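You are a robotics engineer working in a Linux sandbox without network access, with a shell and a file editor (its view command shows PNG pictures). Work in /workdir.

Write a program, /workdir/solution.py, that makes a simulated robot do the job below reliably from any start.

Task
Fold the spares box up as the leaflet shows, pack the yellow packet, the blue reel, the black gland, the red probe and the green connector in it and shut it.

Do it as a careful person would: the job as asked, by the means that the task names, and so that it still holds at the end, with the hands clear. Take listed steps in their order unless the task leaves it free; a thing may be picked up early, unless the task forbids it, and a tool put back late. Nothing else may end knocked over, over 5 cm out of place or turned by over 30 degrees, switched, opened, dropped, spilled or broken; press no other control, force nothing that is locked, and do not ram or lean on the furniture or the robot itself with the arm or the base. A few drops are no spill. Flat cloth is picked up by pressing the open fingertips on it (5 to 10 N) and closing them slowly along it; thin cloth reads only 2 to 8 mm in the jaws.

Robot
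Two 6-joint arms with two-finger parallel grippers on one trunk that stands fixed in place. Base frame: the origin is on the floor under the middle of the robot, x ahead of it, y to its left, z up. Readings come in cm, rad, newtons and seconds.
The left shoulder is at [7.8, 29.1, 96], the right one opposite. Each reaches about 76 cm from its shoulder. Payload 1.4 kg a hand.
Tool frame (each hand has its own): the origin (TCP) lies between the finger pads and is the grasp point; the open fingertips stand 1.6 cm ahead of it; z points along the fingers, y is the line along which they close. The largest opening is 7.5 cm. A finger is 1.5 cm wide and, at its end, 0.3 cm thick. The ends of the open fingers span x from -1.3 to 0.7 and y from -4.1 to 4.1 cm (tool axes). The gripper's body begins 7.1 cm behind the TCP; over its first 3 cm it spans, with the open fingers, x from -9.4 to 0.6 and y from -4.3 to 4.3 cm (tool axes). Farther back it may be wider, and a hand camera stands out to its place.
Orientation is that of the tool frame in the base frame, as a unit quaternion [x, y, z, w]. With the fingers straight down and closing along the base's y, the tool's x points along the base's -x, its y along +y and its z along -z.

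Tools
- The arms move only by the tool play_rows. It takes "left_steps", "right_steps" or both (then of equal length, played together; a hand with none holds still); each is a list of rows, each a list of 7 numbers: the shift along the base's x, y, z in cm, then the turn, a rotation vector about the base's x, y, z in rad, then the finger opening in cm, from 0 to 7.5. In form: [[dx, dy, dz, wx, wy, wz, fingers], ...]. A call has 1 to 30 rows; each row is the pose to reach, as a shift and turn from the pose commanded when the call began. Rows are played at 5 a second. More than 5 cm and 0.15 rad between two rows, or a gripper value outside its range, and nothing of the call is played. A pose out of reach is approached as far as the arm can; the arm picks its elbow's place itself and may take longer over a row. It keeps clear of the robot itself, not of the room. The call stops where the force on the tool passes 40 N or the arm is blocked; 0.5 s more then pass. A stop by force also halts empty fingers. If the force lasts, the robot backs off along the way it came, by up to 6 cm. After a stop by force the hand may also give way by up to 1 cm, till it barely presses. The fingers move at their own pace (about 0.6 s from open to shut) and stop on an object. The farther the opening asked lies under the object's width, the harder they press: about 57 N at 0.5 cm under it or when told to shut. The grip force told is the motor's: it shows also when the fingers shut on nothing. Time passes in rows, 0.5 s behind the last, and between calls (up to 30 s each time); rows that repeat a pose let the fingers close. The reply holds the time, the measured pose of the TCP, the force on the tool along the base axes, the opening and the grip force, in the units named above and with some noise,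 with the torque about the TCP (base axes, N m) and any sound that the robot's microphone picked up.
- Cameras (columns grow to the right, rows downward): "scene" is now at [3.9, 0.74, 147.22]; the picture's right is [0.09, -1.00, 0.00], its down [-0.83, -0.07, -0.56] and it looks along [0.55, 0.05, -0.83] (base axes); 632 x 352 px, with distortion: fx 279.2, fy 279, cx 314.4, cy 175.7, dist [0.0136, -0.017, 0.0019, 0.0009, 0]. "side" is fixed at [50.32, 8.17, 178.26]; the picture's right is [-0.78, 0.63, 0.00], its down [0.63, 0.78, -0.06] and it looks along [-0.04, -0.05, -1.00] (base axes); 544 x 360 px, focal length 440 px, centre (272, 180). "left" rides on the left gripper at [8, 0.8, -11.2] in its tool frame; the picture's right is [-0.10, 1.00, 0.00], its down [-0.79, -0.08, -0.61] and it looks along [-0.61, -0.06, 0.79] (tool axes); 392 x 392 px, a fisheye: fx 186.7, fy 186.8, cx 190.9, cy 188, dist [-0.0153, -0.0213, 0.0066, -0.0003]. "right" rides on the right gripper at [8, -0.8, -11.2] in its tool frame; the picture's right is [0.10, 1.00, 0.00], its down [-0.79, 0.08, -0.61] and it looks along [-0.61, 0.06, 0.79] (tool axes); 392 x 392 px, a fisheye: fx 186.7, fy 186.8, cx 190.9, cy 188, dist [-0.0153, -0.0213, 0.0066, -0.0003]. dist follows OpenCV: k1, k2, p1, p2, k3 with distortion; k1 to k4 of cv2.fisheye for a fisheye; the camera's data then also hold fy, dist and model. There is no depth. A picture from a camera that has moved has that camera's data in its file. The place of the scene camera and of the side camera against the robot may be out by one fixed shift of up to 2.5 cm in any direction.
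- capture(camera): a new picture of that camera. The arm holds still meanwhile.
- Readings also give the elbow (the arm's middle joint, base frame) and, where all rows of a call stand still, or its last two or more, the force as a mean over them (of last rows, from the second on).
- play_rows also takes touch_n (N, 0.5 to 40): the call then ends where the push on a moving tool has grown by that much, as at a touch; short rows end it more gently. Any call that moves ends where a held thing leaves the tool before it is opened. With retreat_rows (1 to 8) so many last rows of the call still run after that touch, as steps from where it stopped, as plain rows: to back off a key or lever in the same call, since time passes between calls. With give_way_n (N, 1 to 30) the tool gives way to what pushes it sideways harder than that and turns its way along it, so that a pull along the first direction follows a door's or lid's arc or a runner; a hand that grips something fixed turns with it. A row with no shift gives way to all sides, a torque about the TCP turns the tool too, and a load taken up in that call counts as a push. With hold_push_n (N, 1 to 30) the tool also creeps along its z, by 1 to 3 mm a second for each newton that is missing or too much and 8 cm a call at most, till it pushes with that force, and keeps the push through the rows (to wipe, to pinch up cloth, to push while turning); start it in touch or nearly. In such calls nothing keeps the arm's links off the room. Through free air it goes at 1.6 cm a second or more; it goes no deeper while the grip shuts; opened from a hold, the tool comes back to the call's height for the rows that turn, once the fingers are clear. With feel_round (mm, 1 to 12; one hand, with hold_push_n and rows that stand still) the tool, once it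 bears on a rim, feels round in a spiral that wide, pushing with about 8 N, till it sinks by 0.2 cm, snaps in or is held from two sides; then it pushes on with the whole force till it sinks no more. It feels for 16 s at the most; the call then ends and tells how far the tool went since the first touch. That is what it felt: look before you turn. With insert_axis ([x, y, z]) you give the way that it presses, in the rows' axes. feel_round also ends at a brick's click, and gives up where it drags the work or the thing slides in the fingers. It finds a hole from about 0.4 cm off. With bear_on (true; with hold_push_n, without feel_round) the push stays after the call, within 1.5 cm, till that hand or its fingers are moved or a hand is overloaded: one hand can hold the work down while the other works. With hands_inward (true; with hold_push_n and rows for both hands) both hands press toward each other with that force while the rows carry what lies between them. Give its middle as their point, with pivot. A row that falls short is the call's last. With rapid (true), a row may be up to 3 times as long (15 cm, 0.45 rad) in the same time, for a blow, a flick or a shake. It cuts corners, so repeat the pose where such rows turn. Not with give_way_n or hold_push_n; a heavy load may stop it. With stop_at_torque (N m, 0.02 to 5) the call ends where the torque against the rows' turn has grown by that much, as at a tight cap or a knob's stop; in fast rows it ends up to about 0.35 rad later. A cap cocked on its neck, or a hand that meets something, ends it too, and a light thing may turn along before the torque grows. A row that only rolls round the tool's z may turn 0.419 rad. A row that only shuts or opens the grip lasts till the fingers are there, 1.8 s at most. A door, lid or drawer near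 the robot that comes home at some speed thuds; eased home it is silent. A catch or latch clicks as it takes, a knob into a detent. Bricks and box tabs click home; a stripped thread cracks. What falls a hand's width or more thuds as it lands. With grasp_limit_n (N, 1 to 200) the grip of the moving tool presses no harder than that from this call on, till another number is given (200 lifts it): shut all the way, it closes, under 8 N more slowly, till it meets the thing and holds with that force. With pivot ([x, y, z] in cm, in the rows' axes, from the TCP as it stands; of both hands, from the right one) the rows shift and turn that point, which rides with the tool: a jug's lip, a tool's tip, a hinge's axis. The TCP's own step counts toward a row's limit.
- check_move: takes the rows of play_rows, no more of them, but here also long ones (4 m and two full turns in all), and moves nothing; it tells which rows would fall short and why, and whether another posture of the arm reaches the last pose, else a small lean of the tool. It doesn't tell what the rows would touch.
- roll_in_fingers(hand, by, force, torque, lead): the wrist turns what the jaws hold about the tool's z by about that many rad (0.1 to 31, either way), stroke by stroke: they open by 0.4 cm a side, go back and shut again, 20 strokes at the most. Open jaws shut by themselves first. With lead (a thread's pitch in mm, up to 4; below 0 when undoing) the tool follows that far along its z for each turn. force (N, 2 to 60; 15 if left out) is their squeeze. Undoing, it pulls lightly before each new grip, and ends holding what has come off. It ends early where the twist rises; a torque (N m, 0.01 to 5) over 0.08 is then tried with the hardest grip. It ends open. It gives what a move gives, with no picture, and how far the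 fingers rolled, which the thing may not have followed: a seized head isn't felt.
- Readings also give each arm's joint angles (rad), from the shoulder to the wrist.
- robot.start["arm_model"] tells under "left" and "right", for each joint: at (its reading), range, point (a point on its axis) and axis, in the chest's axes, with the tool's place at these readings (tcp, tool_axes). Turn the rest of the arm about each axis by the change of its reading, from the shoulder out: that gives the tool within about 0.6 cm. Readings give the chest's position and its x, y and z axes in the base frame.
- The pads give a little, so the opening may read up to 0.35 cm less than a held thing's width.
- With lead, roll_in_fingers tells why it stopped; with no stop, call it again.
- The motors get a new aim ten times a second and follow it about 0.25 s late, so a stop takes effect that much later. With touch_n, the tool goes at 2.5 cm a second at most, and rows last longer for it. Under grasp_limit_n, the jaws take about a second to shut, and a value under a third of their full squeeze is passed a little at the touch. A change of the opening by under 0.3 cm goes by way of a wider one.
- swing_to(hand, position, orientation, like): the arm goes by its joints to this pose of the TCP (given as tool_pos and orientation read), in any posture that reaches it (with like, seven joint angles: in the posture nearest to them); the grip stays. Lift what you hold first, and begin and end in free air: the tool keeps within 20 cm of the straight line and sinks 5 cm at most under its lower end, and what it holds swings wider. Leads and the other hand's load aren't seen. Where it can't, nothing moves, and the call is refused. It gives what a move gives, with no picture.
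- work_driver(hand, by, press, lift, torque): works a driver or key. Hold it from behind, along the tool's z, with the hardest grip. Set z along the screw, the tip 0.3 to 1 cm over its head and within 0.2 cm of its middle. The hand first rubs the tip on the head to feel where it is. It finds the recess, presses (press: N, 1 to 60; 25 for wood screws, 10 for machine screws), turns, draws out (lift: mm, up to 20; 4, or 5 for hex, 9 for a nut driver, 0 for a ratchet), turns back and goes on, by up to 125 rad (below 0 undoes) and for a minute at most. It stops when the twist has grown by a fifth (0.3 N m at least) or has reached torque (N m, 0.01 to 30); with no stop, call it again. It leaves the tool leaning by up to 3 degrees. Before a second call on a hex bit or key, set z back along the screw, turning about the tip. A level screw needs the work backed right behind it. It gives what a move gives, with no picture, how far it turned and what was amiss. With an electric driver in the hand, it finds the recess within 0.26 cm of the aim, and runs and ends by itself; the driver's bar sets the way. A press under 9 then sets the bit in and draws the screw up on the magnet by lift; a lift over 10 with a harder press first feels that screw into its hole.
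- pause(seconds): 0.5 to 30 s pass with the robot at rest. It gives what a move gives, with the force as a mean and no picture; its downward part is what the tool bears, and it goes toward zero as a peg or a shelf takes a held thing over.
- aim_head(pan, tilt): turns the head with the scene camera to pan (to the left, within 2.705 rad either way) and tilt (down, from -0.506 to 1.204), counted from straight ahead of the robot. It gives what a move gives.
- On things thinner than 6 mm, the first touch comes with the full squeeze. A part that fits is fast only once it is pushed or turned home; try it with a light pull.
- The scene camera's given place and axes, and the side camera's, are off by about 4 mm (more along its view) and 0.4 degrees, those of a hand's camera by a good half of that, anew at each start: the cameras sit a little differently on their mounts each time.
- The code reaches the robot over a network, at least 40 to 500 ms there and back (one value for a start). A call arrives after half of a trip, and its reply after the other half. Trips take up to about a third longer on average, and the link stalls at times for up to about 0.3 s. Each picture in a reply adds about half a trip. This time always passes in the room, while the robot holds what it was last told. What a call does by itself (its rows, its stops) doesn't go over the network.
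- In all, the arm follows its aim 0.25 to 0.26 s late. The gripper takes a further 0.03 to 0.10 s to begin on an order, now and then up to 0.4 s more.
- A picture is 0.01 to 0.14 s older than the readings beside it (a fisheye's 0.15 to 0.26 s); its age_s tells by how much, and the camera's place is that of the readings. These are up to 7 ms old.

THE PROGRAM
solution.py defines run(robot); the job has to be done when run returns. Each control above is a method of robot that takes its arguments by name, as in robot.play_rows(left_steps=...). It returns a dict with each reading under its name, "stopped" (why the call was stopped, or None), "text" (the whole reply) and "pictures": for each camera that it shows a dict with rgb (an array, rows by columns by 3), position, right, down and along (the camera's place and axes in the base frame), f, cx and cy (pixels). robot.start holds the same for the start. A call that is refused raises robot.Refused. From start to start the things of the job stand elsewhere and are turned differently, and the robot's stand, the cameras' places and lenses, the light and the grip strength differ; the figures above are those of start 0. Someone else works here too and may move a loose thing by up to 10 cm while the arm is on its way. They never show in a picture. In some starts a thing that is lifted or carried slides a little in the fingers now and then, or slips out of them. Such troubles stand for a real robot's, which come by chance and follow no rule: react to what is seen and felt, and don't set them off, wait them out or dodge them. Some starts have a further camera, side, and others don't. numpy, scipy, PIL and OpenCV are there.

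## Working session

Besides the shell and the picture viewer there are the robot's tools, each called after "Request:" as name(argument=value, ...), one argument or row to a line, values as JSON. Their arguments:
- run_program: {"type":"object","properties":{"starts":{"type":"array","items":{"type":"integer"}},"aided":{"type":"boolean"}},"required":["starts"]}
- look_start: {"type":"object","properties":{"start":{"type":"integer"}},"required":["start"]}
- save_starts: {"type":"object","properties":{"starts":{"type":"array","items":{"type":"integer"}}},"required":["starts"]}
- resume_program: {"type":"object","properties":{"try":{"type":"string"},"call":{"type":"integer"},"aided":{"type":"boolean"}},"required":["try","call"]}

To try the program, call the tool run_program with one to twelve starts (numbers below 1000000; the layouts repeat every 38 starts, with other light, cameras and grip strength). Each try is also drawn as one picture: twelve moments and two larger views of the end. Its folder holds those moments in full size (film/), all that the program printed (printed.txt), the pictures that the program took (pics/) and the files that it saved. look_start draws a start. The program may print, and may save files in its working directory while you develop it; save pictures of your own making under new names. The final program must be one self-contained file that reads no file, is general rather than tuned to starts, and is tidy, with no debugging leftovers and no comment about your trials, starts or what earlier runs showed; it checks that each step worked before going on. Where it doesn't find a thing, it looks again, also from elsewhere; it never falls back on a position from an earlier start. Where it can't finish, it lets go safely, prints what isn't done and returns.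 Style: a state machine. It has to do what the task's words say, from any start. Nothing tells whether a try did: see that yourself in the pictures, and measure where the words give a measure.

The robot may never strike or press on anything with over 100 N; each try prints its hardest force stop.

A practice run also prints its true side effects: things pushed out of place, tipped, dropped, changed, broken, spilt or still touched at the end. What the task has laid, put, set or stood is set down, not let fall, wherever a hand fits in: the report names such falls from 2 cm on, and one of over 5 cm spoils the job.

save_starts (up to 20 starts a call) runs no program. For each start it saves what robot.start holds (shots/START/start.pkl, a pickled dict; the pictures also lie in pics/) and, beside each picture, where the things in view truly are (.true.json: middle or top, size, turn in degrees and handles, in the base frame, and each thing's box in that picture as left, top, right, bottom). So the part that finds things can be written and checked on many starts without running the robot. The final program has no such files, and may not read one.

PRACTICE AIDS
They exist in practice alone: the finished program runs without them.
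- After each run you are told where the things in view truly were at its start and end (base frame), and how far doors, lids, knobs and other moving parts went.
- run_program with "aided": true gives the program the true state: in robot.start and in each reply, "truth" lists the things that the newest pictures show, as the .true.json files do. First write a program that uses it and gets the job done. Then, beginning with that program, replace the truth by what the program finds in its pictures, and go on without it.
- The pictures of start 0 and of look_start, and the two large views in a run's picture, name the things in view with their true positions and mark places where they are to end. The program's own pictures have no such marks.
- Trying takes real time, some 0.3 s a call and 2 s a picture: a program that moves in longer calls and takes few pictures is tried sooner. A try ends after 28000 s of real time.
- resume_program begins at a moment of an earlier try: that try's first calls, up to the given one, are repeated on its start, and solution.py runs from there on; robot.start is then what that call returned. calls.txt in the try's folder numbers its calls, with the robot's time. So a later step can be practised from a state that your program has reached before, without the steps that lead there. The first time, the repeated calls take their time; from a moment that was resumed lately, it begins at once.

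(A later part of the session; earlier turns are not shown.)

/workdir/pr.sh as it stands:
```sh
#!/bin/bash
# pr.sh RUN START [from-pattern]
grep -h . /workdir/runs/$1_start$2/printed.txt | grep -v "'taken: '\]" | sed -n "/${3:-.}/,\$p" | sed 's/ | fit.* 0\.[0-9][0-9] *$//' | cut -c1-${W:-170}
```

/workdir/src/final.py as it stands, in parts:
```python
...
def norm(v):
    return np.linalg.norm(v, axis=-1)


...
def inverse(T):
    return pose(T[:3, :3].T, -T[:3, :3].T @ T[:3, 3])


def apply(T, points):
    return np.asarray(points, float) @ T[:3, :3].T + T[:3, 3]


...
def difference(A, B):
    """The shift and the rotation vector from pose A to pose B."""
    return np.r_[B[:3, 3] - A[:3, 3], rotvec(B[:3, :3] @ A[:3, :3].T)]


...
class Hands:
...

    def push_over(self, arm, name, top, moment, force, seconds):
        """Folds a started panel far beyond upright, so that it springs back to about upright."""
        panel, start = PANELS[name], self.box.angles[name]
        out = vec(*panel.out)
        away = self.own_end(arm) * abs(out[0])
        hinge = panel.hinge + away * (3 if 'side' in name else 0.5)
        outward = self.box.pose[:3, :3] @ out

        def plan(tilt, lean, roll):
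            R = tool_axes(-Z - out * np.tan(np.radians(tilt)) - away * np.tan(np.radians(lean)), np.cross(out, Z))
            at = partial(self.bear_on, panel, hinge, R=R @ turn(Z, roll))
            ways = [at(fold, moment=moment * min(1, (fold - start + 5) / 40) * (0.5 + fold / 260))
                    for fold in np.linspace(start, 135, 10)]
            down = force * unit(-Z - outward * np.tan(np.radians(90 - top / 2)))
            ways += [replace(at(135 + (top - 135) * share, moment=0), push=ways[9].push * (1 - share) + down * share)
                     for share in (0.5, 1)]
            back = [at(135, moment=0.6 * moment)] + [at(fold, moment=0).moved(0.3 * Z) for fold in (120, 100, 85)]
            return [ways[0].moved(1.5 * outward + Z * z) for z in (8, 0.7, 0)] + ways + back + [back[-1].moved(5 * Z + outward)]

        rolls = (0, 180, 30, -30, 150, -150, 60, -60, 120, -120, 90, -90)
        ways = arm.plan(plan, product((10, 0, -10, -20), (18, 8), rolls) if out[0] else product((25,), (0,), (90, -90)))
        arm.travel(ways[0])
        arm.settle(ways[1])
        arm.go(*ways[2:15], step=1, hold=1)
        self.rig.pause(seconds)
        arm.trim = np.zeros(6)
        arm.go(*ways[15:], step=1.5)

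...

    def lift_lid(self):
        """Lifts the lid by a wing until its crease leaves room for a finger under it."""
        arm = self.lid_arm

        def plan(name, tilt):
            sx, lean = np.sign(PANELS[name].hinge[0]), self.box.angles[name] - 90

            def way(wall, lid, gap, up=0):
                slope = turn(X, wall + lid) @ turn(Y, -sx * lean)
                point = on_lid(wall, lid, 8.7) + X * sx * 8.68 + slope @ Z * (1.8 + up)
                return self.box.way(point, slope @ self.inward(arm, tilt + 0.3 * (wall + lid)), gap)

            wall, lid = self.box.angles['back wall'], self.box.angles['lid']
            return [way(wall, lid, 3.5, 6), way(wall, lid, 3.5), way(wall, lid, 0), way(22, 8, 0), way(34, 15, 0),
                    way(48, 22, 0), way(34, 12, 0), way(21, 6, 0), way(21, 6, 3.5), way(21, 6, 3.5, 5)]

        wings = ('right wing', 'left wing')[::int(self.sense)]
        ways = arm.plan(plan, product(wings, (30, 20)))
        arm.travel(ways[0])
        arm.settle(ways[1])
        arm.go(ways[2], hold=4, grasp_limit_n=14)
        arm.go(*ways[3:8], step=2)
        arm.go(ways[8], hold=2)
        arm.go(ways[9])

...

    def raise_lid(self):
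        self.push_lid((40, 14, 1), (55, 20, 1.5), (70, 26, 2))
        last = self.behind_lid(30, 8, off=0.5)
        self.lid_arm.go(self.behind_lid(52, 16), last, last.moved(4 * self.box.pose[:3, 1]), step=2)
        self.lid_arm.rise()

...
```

```bash
cd /workdir; for s in 33 1 8 14 15; do echo "== $s"; W=250 ./pr.sh 057 $s roll_front | sed -n '/^pinch_up/,$p' | sed 's/ t0//; s/[A-Z]*\(FW\|WT\|IW\|LS\|RS\|E\)=[-0-9]*?* //g; s/look [0-9]*s//; s/pinch_up [a-z]*/pinch/; s/gap.*//; s/cm and.*//' | tr '\n' ' ' | sed 's/  */ /g; s/push_over/\n push/g; s/lift_lid/\n lift/g; s/raise_lid/\n raise/g; s/pick/\n pick/g' | cut -c1-700; echo; done
```

```text
== 33
pinch left wing 0.1 <right (1, 0, 0) 4.2> STOP 301 row 9 (right hand): the arm was blocked (hand on something outside); [0.1, -0.3, -0.2] [-0.2, 0.2, 0.1] recover LW=15 @40.9,0.0,183 pinch left wing 15.1 <right (1, 0, 0) 4.2> STOP 321 row 9 (right hand): the arm was blocked (hand on something outside); [0.1, 0.9, 0.8] [-0.7, 0.2, -1.2] recover LW=29 @40.6,0.0,182 pinch right wing 0.5 <right (-1, 20, -1.5) 1.8> LW=29 RW=17 @40.6,0.0,182 pinch right wing 16.7 <right (-1, 20, -1.5) 1.4> LW=29 RW=33 @40.8,0.0,183 pinch flap 0.4 <right (-1, 0, 0) 4.2> STOP 371 row 9 (right hand): the held thing left the tool; the commanded pose [-0.2, -0.1, -0.7] [-2.6, -2.3, 1.4] FL=20 LW=29 RW=33 @40.8,-0.1,183
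 push right left wing 172 16 9.5 4 <right (-10, 18, 150) 1.8> peak LW=172 RW=33 FL=20 @40.8,-0.1,183 FL=20 LW=101 RW=33 @40.8,-0.1,183 
 push right right wing 172 16 9.5 4 <right (10, 18, 90) 2.1> peak LW=101 RW=172 FL=20 @40.8,-0.1,183 FL=20 LW=101 RW=101 @40.8,0.0,183 
 push right flap 174 20 9.5 4 <right (25, 0, 90) 3.9> peak LW=101 RW=101 FL=172 @40.8,0.0,183 FL=101 LW=101 RW=101 @40.8,0.0,183 
 lift <right ('left wing', 30) 0.8> ! 447 row 10 (row 10: meets the other arm; short by 0.3 ! 448 ['the left forearm leant on something, up to 11 N: '] ! 449 row 1 (row 1: meets the other arm; short by 2.2 ! 450 row 1 (row 1: meets the other arm; short by 2.4 ! 451 row 1 (row 1: meets the other arm; short by 2.5 ! 452 row 1 (row 1: meets the other arm; short by 1.7 ! 453 ['the left forearm leant on something, up to 8 N: '] LID=-2 FL=101 LW=96 RW=101 @39.4,1.7,185 drag BW=12? FL=101 LW=96 RW=101 @40.4,-0.3,180 
 lift <right ('left wing', 30) 0.9> ! 481 row 8 (row 8: meets the other arm; short by 0.3 ! 482 ['the left forearm leant on something, up to 8 N: '] ! 483 row 1 (row 1: meets the other arm; short by 1.8 STOP 483 row 1 (left hand): the arm was blocked (forearm on the other arm); th [-0.1, 0.1, -0.6] [-0.8, 0.3, -0.2] recover ! 484 row 1 (row 1: meets the other arm; short by 0.5 ! 485 row 1 (row 1: meets the other arm; short by 0.5 STOP 485 row 1 (left hand): the arm was blocked (hand on something outside); t [0.0, 0.3, 1.0] [0.4, -0.9, 0.4] Traceback (most recent call last): File "/workdir/src/final.py", line 1299, in run state = getattr(self, state.name.lower())() File "/workdir/src/final.py
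 lift() ~~~~~~~~~~~~~~^^ File "/workdir/src/devjob.py", line 99, in g P(name,*[x.name if hasattr(x,'name') else np.round(x,1) if isinstance(x,(float,np.floating)) else '' if isinstance(x,(Way,np.ndarray)) else x for x in a]); r=f(s,*a,**k) ~^^^^^^^^^^ File "/workdir/src/final.py", line 1191, in 
 lift arm.go(ways[9]) ~~~~~~^^^^^^^^^ File "/workdir/src/final.py", line 315, in go return self.rig.move({self: ways}, **options) ~~~~~~~~~~~~~^^^^^^^^^^^^^^^^^^^^^^^^^ File "/workdir/src/devjob.py", line 24, in move try: return _move(s,paths,*a,**k) ~~~~~^^^^^^^^^^^^^^^^ File "/workdir/src/final.py", line 462, in move raise Stopped(reply['stopped']) final.Stopped: stopped in row 1 (left hand): the arm was blocked (forearm on the other arm); the commanded pose is now the measured one During handling of the above exception, another exception occurred: Traceback (most recent call last): File "/workdir/src/devjob.py", line 114, in main try: D.job=cls(robot); D.job.run() ~~~~~~~~~^^ File "/workd

== 1
pinch left wing 0.2 <right (1, 0, 0) 4.2> STOP 421 row 9 (right hand): the arm was blocked (hand on something outside); [-0.1, 0.0, -0.7] [0.4, -0.1, -0.4] recover @39.7,-0.6,181 pinch left wing 1.3 <right (1, 0, 0) 4.2> STOP 442 row 9 (right hand): the arm was blocked (hand on something outside); [0.5, 0.9, 0.8] [0.5, -0.2, -1.7] recover STOP 443 row 1 (right hand): the held thing left the tool; the commanded pose [0.6, -0.7, 0.5] [-0.3, -1.2, 1.2] LW=23 @39.8,-0.6,181 pinch right wing 0.4 <right (-1, 20, -1.5) 1.5> LW=23 RW=22 @39.7,-0.6,181 pinch flap 0.3 <right (-1, 0, 0) 4.2> FL=4 LW=23 RW=22 @39.8,-0.8,181 pinch flap 3.6 <right (-1, 0, 0) 4.2> FL=24 LW=23 RW=22 @39.8,-0.8,181 
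 push right left wing 172 16 9.5 4 <right (-10, 18, 180) 2.6> peak LW=172 RW=22 FL=24 @39.8,-0.8,181 FL=24 LW=101 RW=22 @39.8,-0.8,181 
 push right right wing 172 16 9.5 4 <right (10, 18, 90) 2.1> peak LW=101 RW=22 FL=24 @39.8,-0.8,181 FL=24 LW=101 RW=22 @39.8,-0.8,181 
 push right right wing 172 16 9.5 4 <right (10, 18, 90) 2.3> peak LW=101 RW=22 FL=24 @39.8,-0.8,181 FL=24 LW=101 RW=22 @39.8,-0.8,181 
 push right right wing 172 16 9.5 4 <right (10, 18, 90) 2.2> peak LW=101 RW=22 FL=24 @39.8,-0.8,181 FL=24 LW=101 RW=22 @39.8,-0.8,181 
 push right flap 174 20 9.5 4 <right (25, 0, 90) 3.9> peak LW=101 RW=22 FL=172 @39.8,-0.8,181 FL=101 LW=101 RW=22 @39.8,-0.8,181 
 lift <right ('left wing', 30) 0.9> ! 602 ['the left forearm leant on something, up to 12 N: '] FL=101 LW=101 RW=22 @39.8,-0.8,181 | fit 0.03 0.04 1.6 n371 0.47 BAD 
 lift <right ('left wing', 30) 0.8> ! 619 ['the left forearm leant on something, up to 12 N: '] FL=100 LW=101 RW=22 @39.8,-0.8,181 
 lift <right ('left wing', 30) 0.7> ! 637 ['the left forearm leant on something, up to 13 N: '] FL=100 LW=101 RW=22 @39.8,-0.8,181 | fit 0.03 0.10 1.5 n362 0.45 BAD 
 lift <right ('left wing', 30) 0.9> ! 654 ['the left forearm leant on something, up to 12 N: '] FL=100 LW=101 RW=22 @39.8,-0.7,181 | fit 0.03 0.01 1.5 n359 0.46 BAD 
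 lift <right ('left wing', 30) 0.7> ! 671 ['the left forearm leant on something, up to 13 N: '] FL=98 LW=101 RW=22 @39.8,-0.8,181 | fit 0.04 0.10 1.5 n357 0.46 BAD STUCK raising the lid failed END sim 1328 real 920 cpu 40 

== 8
pinch left wing 0.1 <right (1, 0, 0) 4.2> STOP 365 row 9 (right hand): the arm was blocked (hand on something outside); [0.1, 0.1, 0.6] [0.0, -0.1, -0.8] recover @39.5,0.3,180 pinch left wing 1.4 <right (1, 0, 0) 4.2> STOP 387 row 9 (right hand): the arm was blocked (hand on something outside); [-0.4, 0.4, -0.5] [0.3, 0.1, -0.4] recover LW=5 @39.6,0.3,180 pinch left wing 4.8 <right (1, 0, 0) 4.2> STOP 408 row 9 (right hand): the arm was blocked (hand on something outside); [0.4, 1.0, 0.5] [-0.2, -0.1, -0.1] recover LW=20 @39.6,0.3,180 pinch left wing 19.9 <right (1, 0, 0) 4.2> STOP 429 row 9 (right hand): the arm was blocked (hand on something outside); [0.5, 0.6, 0.4] [0.3, -0.1, -2.9] reco
 push right left wing 155 16 9.5 4 <right (-10, 18, 180) 3.3> peak LW=172 RW=38 FL=30 @39.2,0.8,178 FL=30 LW=101 RW=38 @39.2,0.8,178 
 push right right wing 155 16 9.5 4 <right (10, 18, 90) 2.3> peak LW=101 RW=7 FL=30 @39.0,1.1,182 FL=30 LW=101 RW=30 @39.0,1.1,182 
 push right right wing 155 16 9.5 4 <right (10, 18, 90) 2.8> peak LW=101 RW=3 FL=30 @38.9,1.3,186 FL=30 LW=101 RW=25 @38.9,1.3,186 drag FL=30 LW=101 RW=25 @39.2,-0.6,181 
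 push right right wing 155 16 9.5 4 <right (10, 18, 90) 2.7> peak LW=101 RW=4 FL=30 @39.1,-0.2,184 FL=30 LW=101 RW=25 @39.1,-0.2,184 drag FL=30 LW=101 RW=25 @39.4,-0.7,180 
 push right flap 156 20 9.5 4 <right (25, 0, 90) 4.1> peak LW=101 RW=25 FL=172 @39.4,-0.7,180 FL=101 LW=101 RW=25 @39.3,-0.6,180 
 lift <right ('left wing', 30) 0.9> ! 625 ['the left forearm leant on something, up to 12 N: '] FL=101 LW=101 RW=25 @39.3,-0.6,180 
 lift ! 641 ['the left forearm leant on something, up to 12 N: '] FL=94 LW=101 RW=25 @39.3,-0.6,181 
 lift <right ('left wing', 30) 0.9> ! 657 ['the left forearm leant on something, up to 13 N: '] FL=94 LW=101 RW=25 @39.3,-0.6,181 
 lift <right ('left wing', 30) 0.9> ! 677 ['the left forearm leant on something, up to 13 N: '] FL=92 LW=101 RW=25 @39.4,-0.6,181 
 lift <right ('left wing', 30) 0.7> ! 694 ['the left forearm leant on something, up to 14 N: '] FL=92 LW=101 RW=25 @39.4,-0.6,181 STUCK raising the lid failed END sim 1398 real 945 cpu 48 

== 14
pinch left wing 0.2 <right (1, 0, 0) 4.2> STOP 305 row 9 (right hand): the arm was blocked (hand on something outside); [-0.6, -0.7, 0.2] [0.2, 0.2, -0.1] recover LW=6 @40.6,0.4,182 pinch left wing 6.1 <right (1, 0, 0) 4.2> STOP 326 row 9 (right hand): the arm was blocked (hand on something outside); [0.5, 0.8, 0.3] [0.8, 0.6, 0.3] recover STOP 327 row 1 (right hand): the held thing left the tool; the commanded pose [0.3, -1.1, 0.4] [0.5, -0.7, -0.6] LW=25 @40.8,0.4,182 pinch right wing 0.3 <right (-1, 20, -1.5) 1.7> LW=25 RW=17 @40.8,0.4,182 pinch right wing 17.4 <right (-1, 20, -1.5) 1.1> LW=25 RW=36 @41.0,0.5,183 pinch flap 0.3 <right (-1, 0, 0) 4.2> FL=17 LW=25 RW=36 @41.0,0.5,183 pinch 
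 push right left wing 155 16 9.5 4 <right (-10, 18, -150) 1.6> peak LW=172 RW=36 FL=33 @41.0,1.1,183 FL=33 LW=102 RW=36 @41.0,1.1,183 
 push right right wing 155 16 9.5 4 <right (10, 18, 90) 2.8> peak LW=102 RW=166 FL=33 @41.0,1.1,183 FL=33 LW=102 RW=97 @41.0,1.1,183 
 push right flap 156 20 9.5 4 <right (25, 0, 90) 4.0> peak LW=102 RW=97 FL=172 @41.0,1.2,183 FL=102 LW=102 RW=97 @41.0,1.2,183 
 lift <right ('left wing', 30) 1.0> ! 463 ['the left forearm leant on something, up to 11 N: '] FL=102 LW=101 RW=97 @41.0,1.2,183 
 lift <right ('left wing', 30) 0.9> ! 481 row 10 (row 10: meets the other arm; short by 0.4 ! 482 ['the left forearm leant on something, up to 11 N: '] ! 483 row 1 (row 1: meets the other arm; short by 2.2 ! 484 row 1 (row 1: meets the other arm; short by 2.2 ! 485 row 1 (row 1: meets the other arm; short by 2.5 ! 486 row 1 (row 1: meets the other arm; short by 2.1 ! 487 ['the left forearm leant on something, up to 7 N: '] ! 488 ['the left forearm leant on something, up to 4 N: '] LID=-2 FL=98 LW=97 RW=97 @39.0,2.7,187 drag FL=98 LW=97 RW=97 @40.2,0.1,180 
 lift <right ('left wing', 30) 1.0> ! 515 ['the left forearm leant on something, up to 12 N: '] FL=98 LW=97 RW=97 @40.2,0.1,180 
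 lift <right ('left wing', 30) 1.0> ! 531 ['the left forearm leant on something, up to 10 N: '] FL=98 LW=97 RW=97 @40.3,0.1,180 
 lift <right ('left wing', 30) 0.8> ! 548 ['the left forearm leant on something, up to 12 N: '] FL=98 LW=97 RW=97 @40.3,0.2,180 STUCK raising the lid failed END sim 1173 real 827 cpu 36 

== 15
pinch left wing 0.3 <left (1, 20, 0) 2.0> LW=21 @40.7,1.0,358 pinch right wing 0.2 <left (1, 0, 0) 4.2> LW=21 RW=3? @40.9,1.0,358 pinch right wing 2.7 <left (1, 0, 0) 4.2> LW=21 RW=16 @40.9,0.9,358 pinch right wing 15.8 <left (1, 0, 0) 4.2> LW=21 RW=28 @40.5,0.7,359 pinch flap 0.3 <left (1, 0, 0) 4.2> STOP 429 row 9 (left hand): the held thing left the tool; the commanded pose i [2.2, 0.2, -0.5] [-0.8, -0.4, -0.7] FL=23 LW=21 RW=28 @40.5,0.7,359 
 push left left wing 172 16 9.5 4 <left (10, 18, -90) 2.2> peak LW=2 RW=28 FL=23 @40.5,0.3,355 FL=23 LW=17 RW=28? @40.5,0.3,355 drag FL=23 LW=17 RW=28 @39.5,1.2,359 pinch left wing 17.2 <left (1, 10, 0) 2.1> FL=22 LW=34 RW=28 @39.8,1.1,358 
 push left left wing 172 16 9.5 4 <left (10, 18, -90) 2.1> peak LW=172 RW=28 FL=22 @39.8,1.1,358 FL=22 LW=101 RW=28 @39.8,1.1,358 
 push left right wing 172 16 9.5 4 <left (-10, 18, 180) 3.2> peak LW=101 RW=172 FL=22 @39.8,1.1,358 FL=22 LW=101 RW=102 @39.8,1.1,358 
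 push left flap 174 20 9.5 4 <left (25, 0, -90) 4.0> ! 528 ['the left forearm leant on something, up to 12 N: '] STOP 528 row 14 (left hand): the arm was blocked; the commanded pose is now th [-0.6, -0.2, -0.5] [2.1, 2.9, -0.6] recover ! 529 ['the left forearm leant on something, up to 11 N: '] STOP 529 row 4 (left hand): the arm was blocked; the commanded pose is now the [0.9, -0.6, 0.3] [1.0, 0.7, -0.2] Traceback (most recent call last): File "/workdir/src/final.py", line 1299, in run state = getattr(self, state.name.lower())() File "/workdir/src/final.py", line 1457, in wings hands.
 push(hands.lid_arm, name, self.TOP[name], 20 if name == 'flap' else 16, 9.5, 4) ~~~~~~~~~~~~~~~^^^^^^^^^^^^^^^^^^^^^^^^^^^^^^^^^^^^^^^^^^^^^^^^^^^^^^^^^^^^^^^^^^^^^^^^^^^ File "/workdir/src/devjob.py", line 99, in g P(name,*[x.name if hasattr(x,'name') else np.round(x,1) if isinstance(x,(float,np.floating)) else '' if isinstance(x,(Way,np.ndarray)) else x for x in a]); r=f(s,*a,**k) ~^^^^^^^^^^ File "/workdir/src/final.py", line 1083, in 
 push arm.travel(ways[0]) ~~~~~~~~~~^^^^^^^^^ File "/workdir/src/final.py", line 374, in travel self.rig.travel({self: way}, height) ~~~~~~~~~~~~~~~^^^^^^^^^^^^^^^^^^^^^ File "/workdir/src/final.py", line 416, in travel self.move(routes, step=4) ~~~~~~~~~^^^^^^^^^^^^^^^^ File "/workdir/src/devjob.py", line 24, in move try: return _move(s,paths,*a,**k) ~~~~~^^^^^^^^^^^^^^^^ File "/workdir/src/final.py", line 462, in move raise Stopped(reply['stopped']) final.Stopped: stopped in row 14 (left hand): the arm was blocked; the commanded pose is now the measured one During handling of the above exception, another exception occurred: Traceback (most recent call last): File "/workdir/src/devjob.py", 
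```

```bash
cd /workdir; cat > tr.py <<'E'
import sys,pickle; sys.path.insert(0,'/workdir/src')
from final import *
np.set_printoptions(precision=2,suppress=True,linewidth=220)
def load(run,start,name='trace'):
    out=[]
    with open(f'/workdir/runs/{run}_start{start}/{name}.pkl','rb') as f:
        while True:
            try: out.append(pickle.load(f))
            except EOFError: return out
def show(run,start,lo,hi):
    for r in load(run,start):
        if lo<=r['n']<=hi:
            B=inverse(r['box'])
            for n,a in r['arms'].items():
                if a['goal'] is None or a['goal'][0] is None: continue
                G,gap,push,at=a['goal']; d=difference(a['read'],a['cmd'])
                print(r['n'],n[0],[w for w in r['who'] if w not in('go','g','move')][0][:9],'goal',apply(B@G,at),'is',apply(B@a['pose'],at),'rot',np.degrees(B[:3,:3]@difference(G,a['pose'])[3:]).round(0),'cmd %.1f/%.0f'%(norm(d[:3]),np.degrees(norm(d[3:]))),'gap',gap if gap is None else round(gap,1),a['gap'],a['ff'],'F',(B[:3,:3]@a['force']).round(0),(r['stop'] or '')[25:60])
if __name__=='__main__': show(sys.argv[1],*map(int,sys.argv[2:]))
E
python3 tr.py 057 33 292 302; python3 - <<'E'
import sys; sys.path.insert(0,'/workdir')
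from tr import *
for s in (1,8,33):
    print(s,[(r['n']) for r in load('057',s) if r['who'][1:3]==['travel','push_over'] or r['who'][2:4]==['travel','push_over'] or r['who'][:3]==['travel','travel','push_over']])
E
```

```text
293 r travel goal [-7.88 20.5   6.28] is [-7.94 20.76  6.49] rot [-0. -0.  0.] cmd 0.3/0 gap 5.8 5.86 0.1 F [-4.  0. -0.] 
294 r pinch_up goal [-7.88 20.5   3.48] is [-7.92 20.56  3.59] rot [-0. -0.  0.] cmd 0.1/0 gap 5.8 5.86 0.0 F [0. 0. 1.] 
295 r settle goal [-7.88 20.5   1.18] is [-7.88 20.5   1.25] rot [-0. -0.  0.] cmd 0.1/0 gap 5.8 5.86 0.1 F [4. 1. 1.] 
296 r pinch_up goal [-7.88 20.5  -0.32] is [-7.92 20.52  0.2 ] rot [-0. -0.  0.] cmd 0.5/0 gap 5.8 5.82 0.0 F [5. 1. 3.] 
297 r pinch_up goal [-7.96 20.5   0.14] is [-8.19 20.55  0.2 ] rot [0. 1. 0.] cmd 7.3/7 gap 5.8 5.79 0.1 F [ 4.  1. 22.] 
298 r pinch_up goal [-7.96 20.5   0.14] is [-8.59 20.63  0.19] rot [0. 1. 0.] cmd 7.5/8 gap 3.9 4.29 12.1 F [-1.  1. 18.] 
299 r pinch_up goal [-7.96 20.5   0.14] is [-8.78 20.58  0.18] rot [-0.  1.  0.] cmd 8.4/11 gap 3.9 4.17 4.9 F [-2.  0. 21.] 
300 r pinch_up goal [-7.96 20.5   0.14] is [-8.98 20.58  0.18] rot [-0.  2.  0.] cmd 8.6/12 gap 3.9 4.16 10.2 F [-3. -1. 20.] 
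301 r pinch_up goal [-7.96 20.5   0.14] is [-9.41 20.49  1.37] rot [-1.  3. -0.] cmd 0.0/0 gap 3.1 3.1 0.0 F [ 0. -0.  0.] and): the arm was blocked (hand on 
302 l rise goal [  4.9  -24.64  27.15] is [  4.94 -24.64  26.95] rot [-0. -1. -0.] cmd 0.2/1 gap None 7.48 0.1 F [0. 0. 0.] 
1 [288, 303, 509, 527, 545, 563, 580]
8 [227, 243, 506, 524, 542, 573, 603]
33 [171, 189, 386, 404, 425]
```

```bash
cd /workdir && ls && wc -l p/* src/devjob.py solution.py && cat build.sh
```

```text
an1.py
an10.py
an11.py
an12.py
an13.py
an14.py
an15.py
an16.py
an2.py
an3.py
an4.py
an5.py
an6.py
an7.py
an8.py
an9.py
avg.npy
build.sh
cal
e1.py
fake.py
fing.py
ov.py
p
pics
pr.sh
rect.py
runs
shots
solution.py
src
start0
sub.py
t1.py
t2.py
t3.py
tools.py
top.txt
tr.py
trace.pkl
v
var0
  119 p/1_geo.py
  344 p/2_arm.py
  107 p/3_box.py
  171 p/4_see.py
   60 p/5_cal.py
  127 p/6_bench.py
  339 p/7_hands.py
  250 p/8_job.py
  117 src/devjob.py
   51 solution.py
 1685 total
#!/bin/sh
cat /workdir/p/[0-9]*.py > /workdir/src/final.py
```

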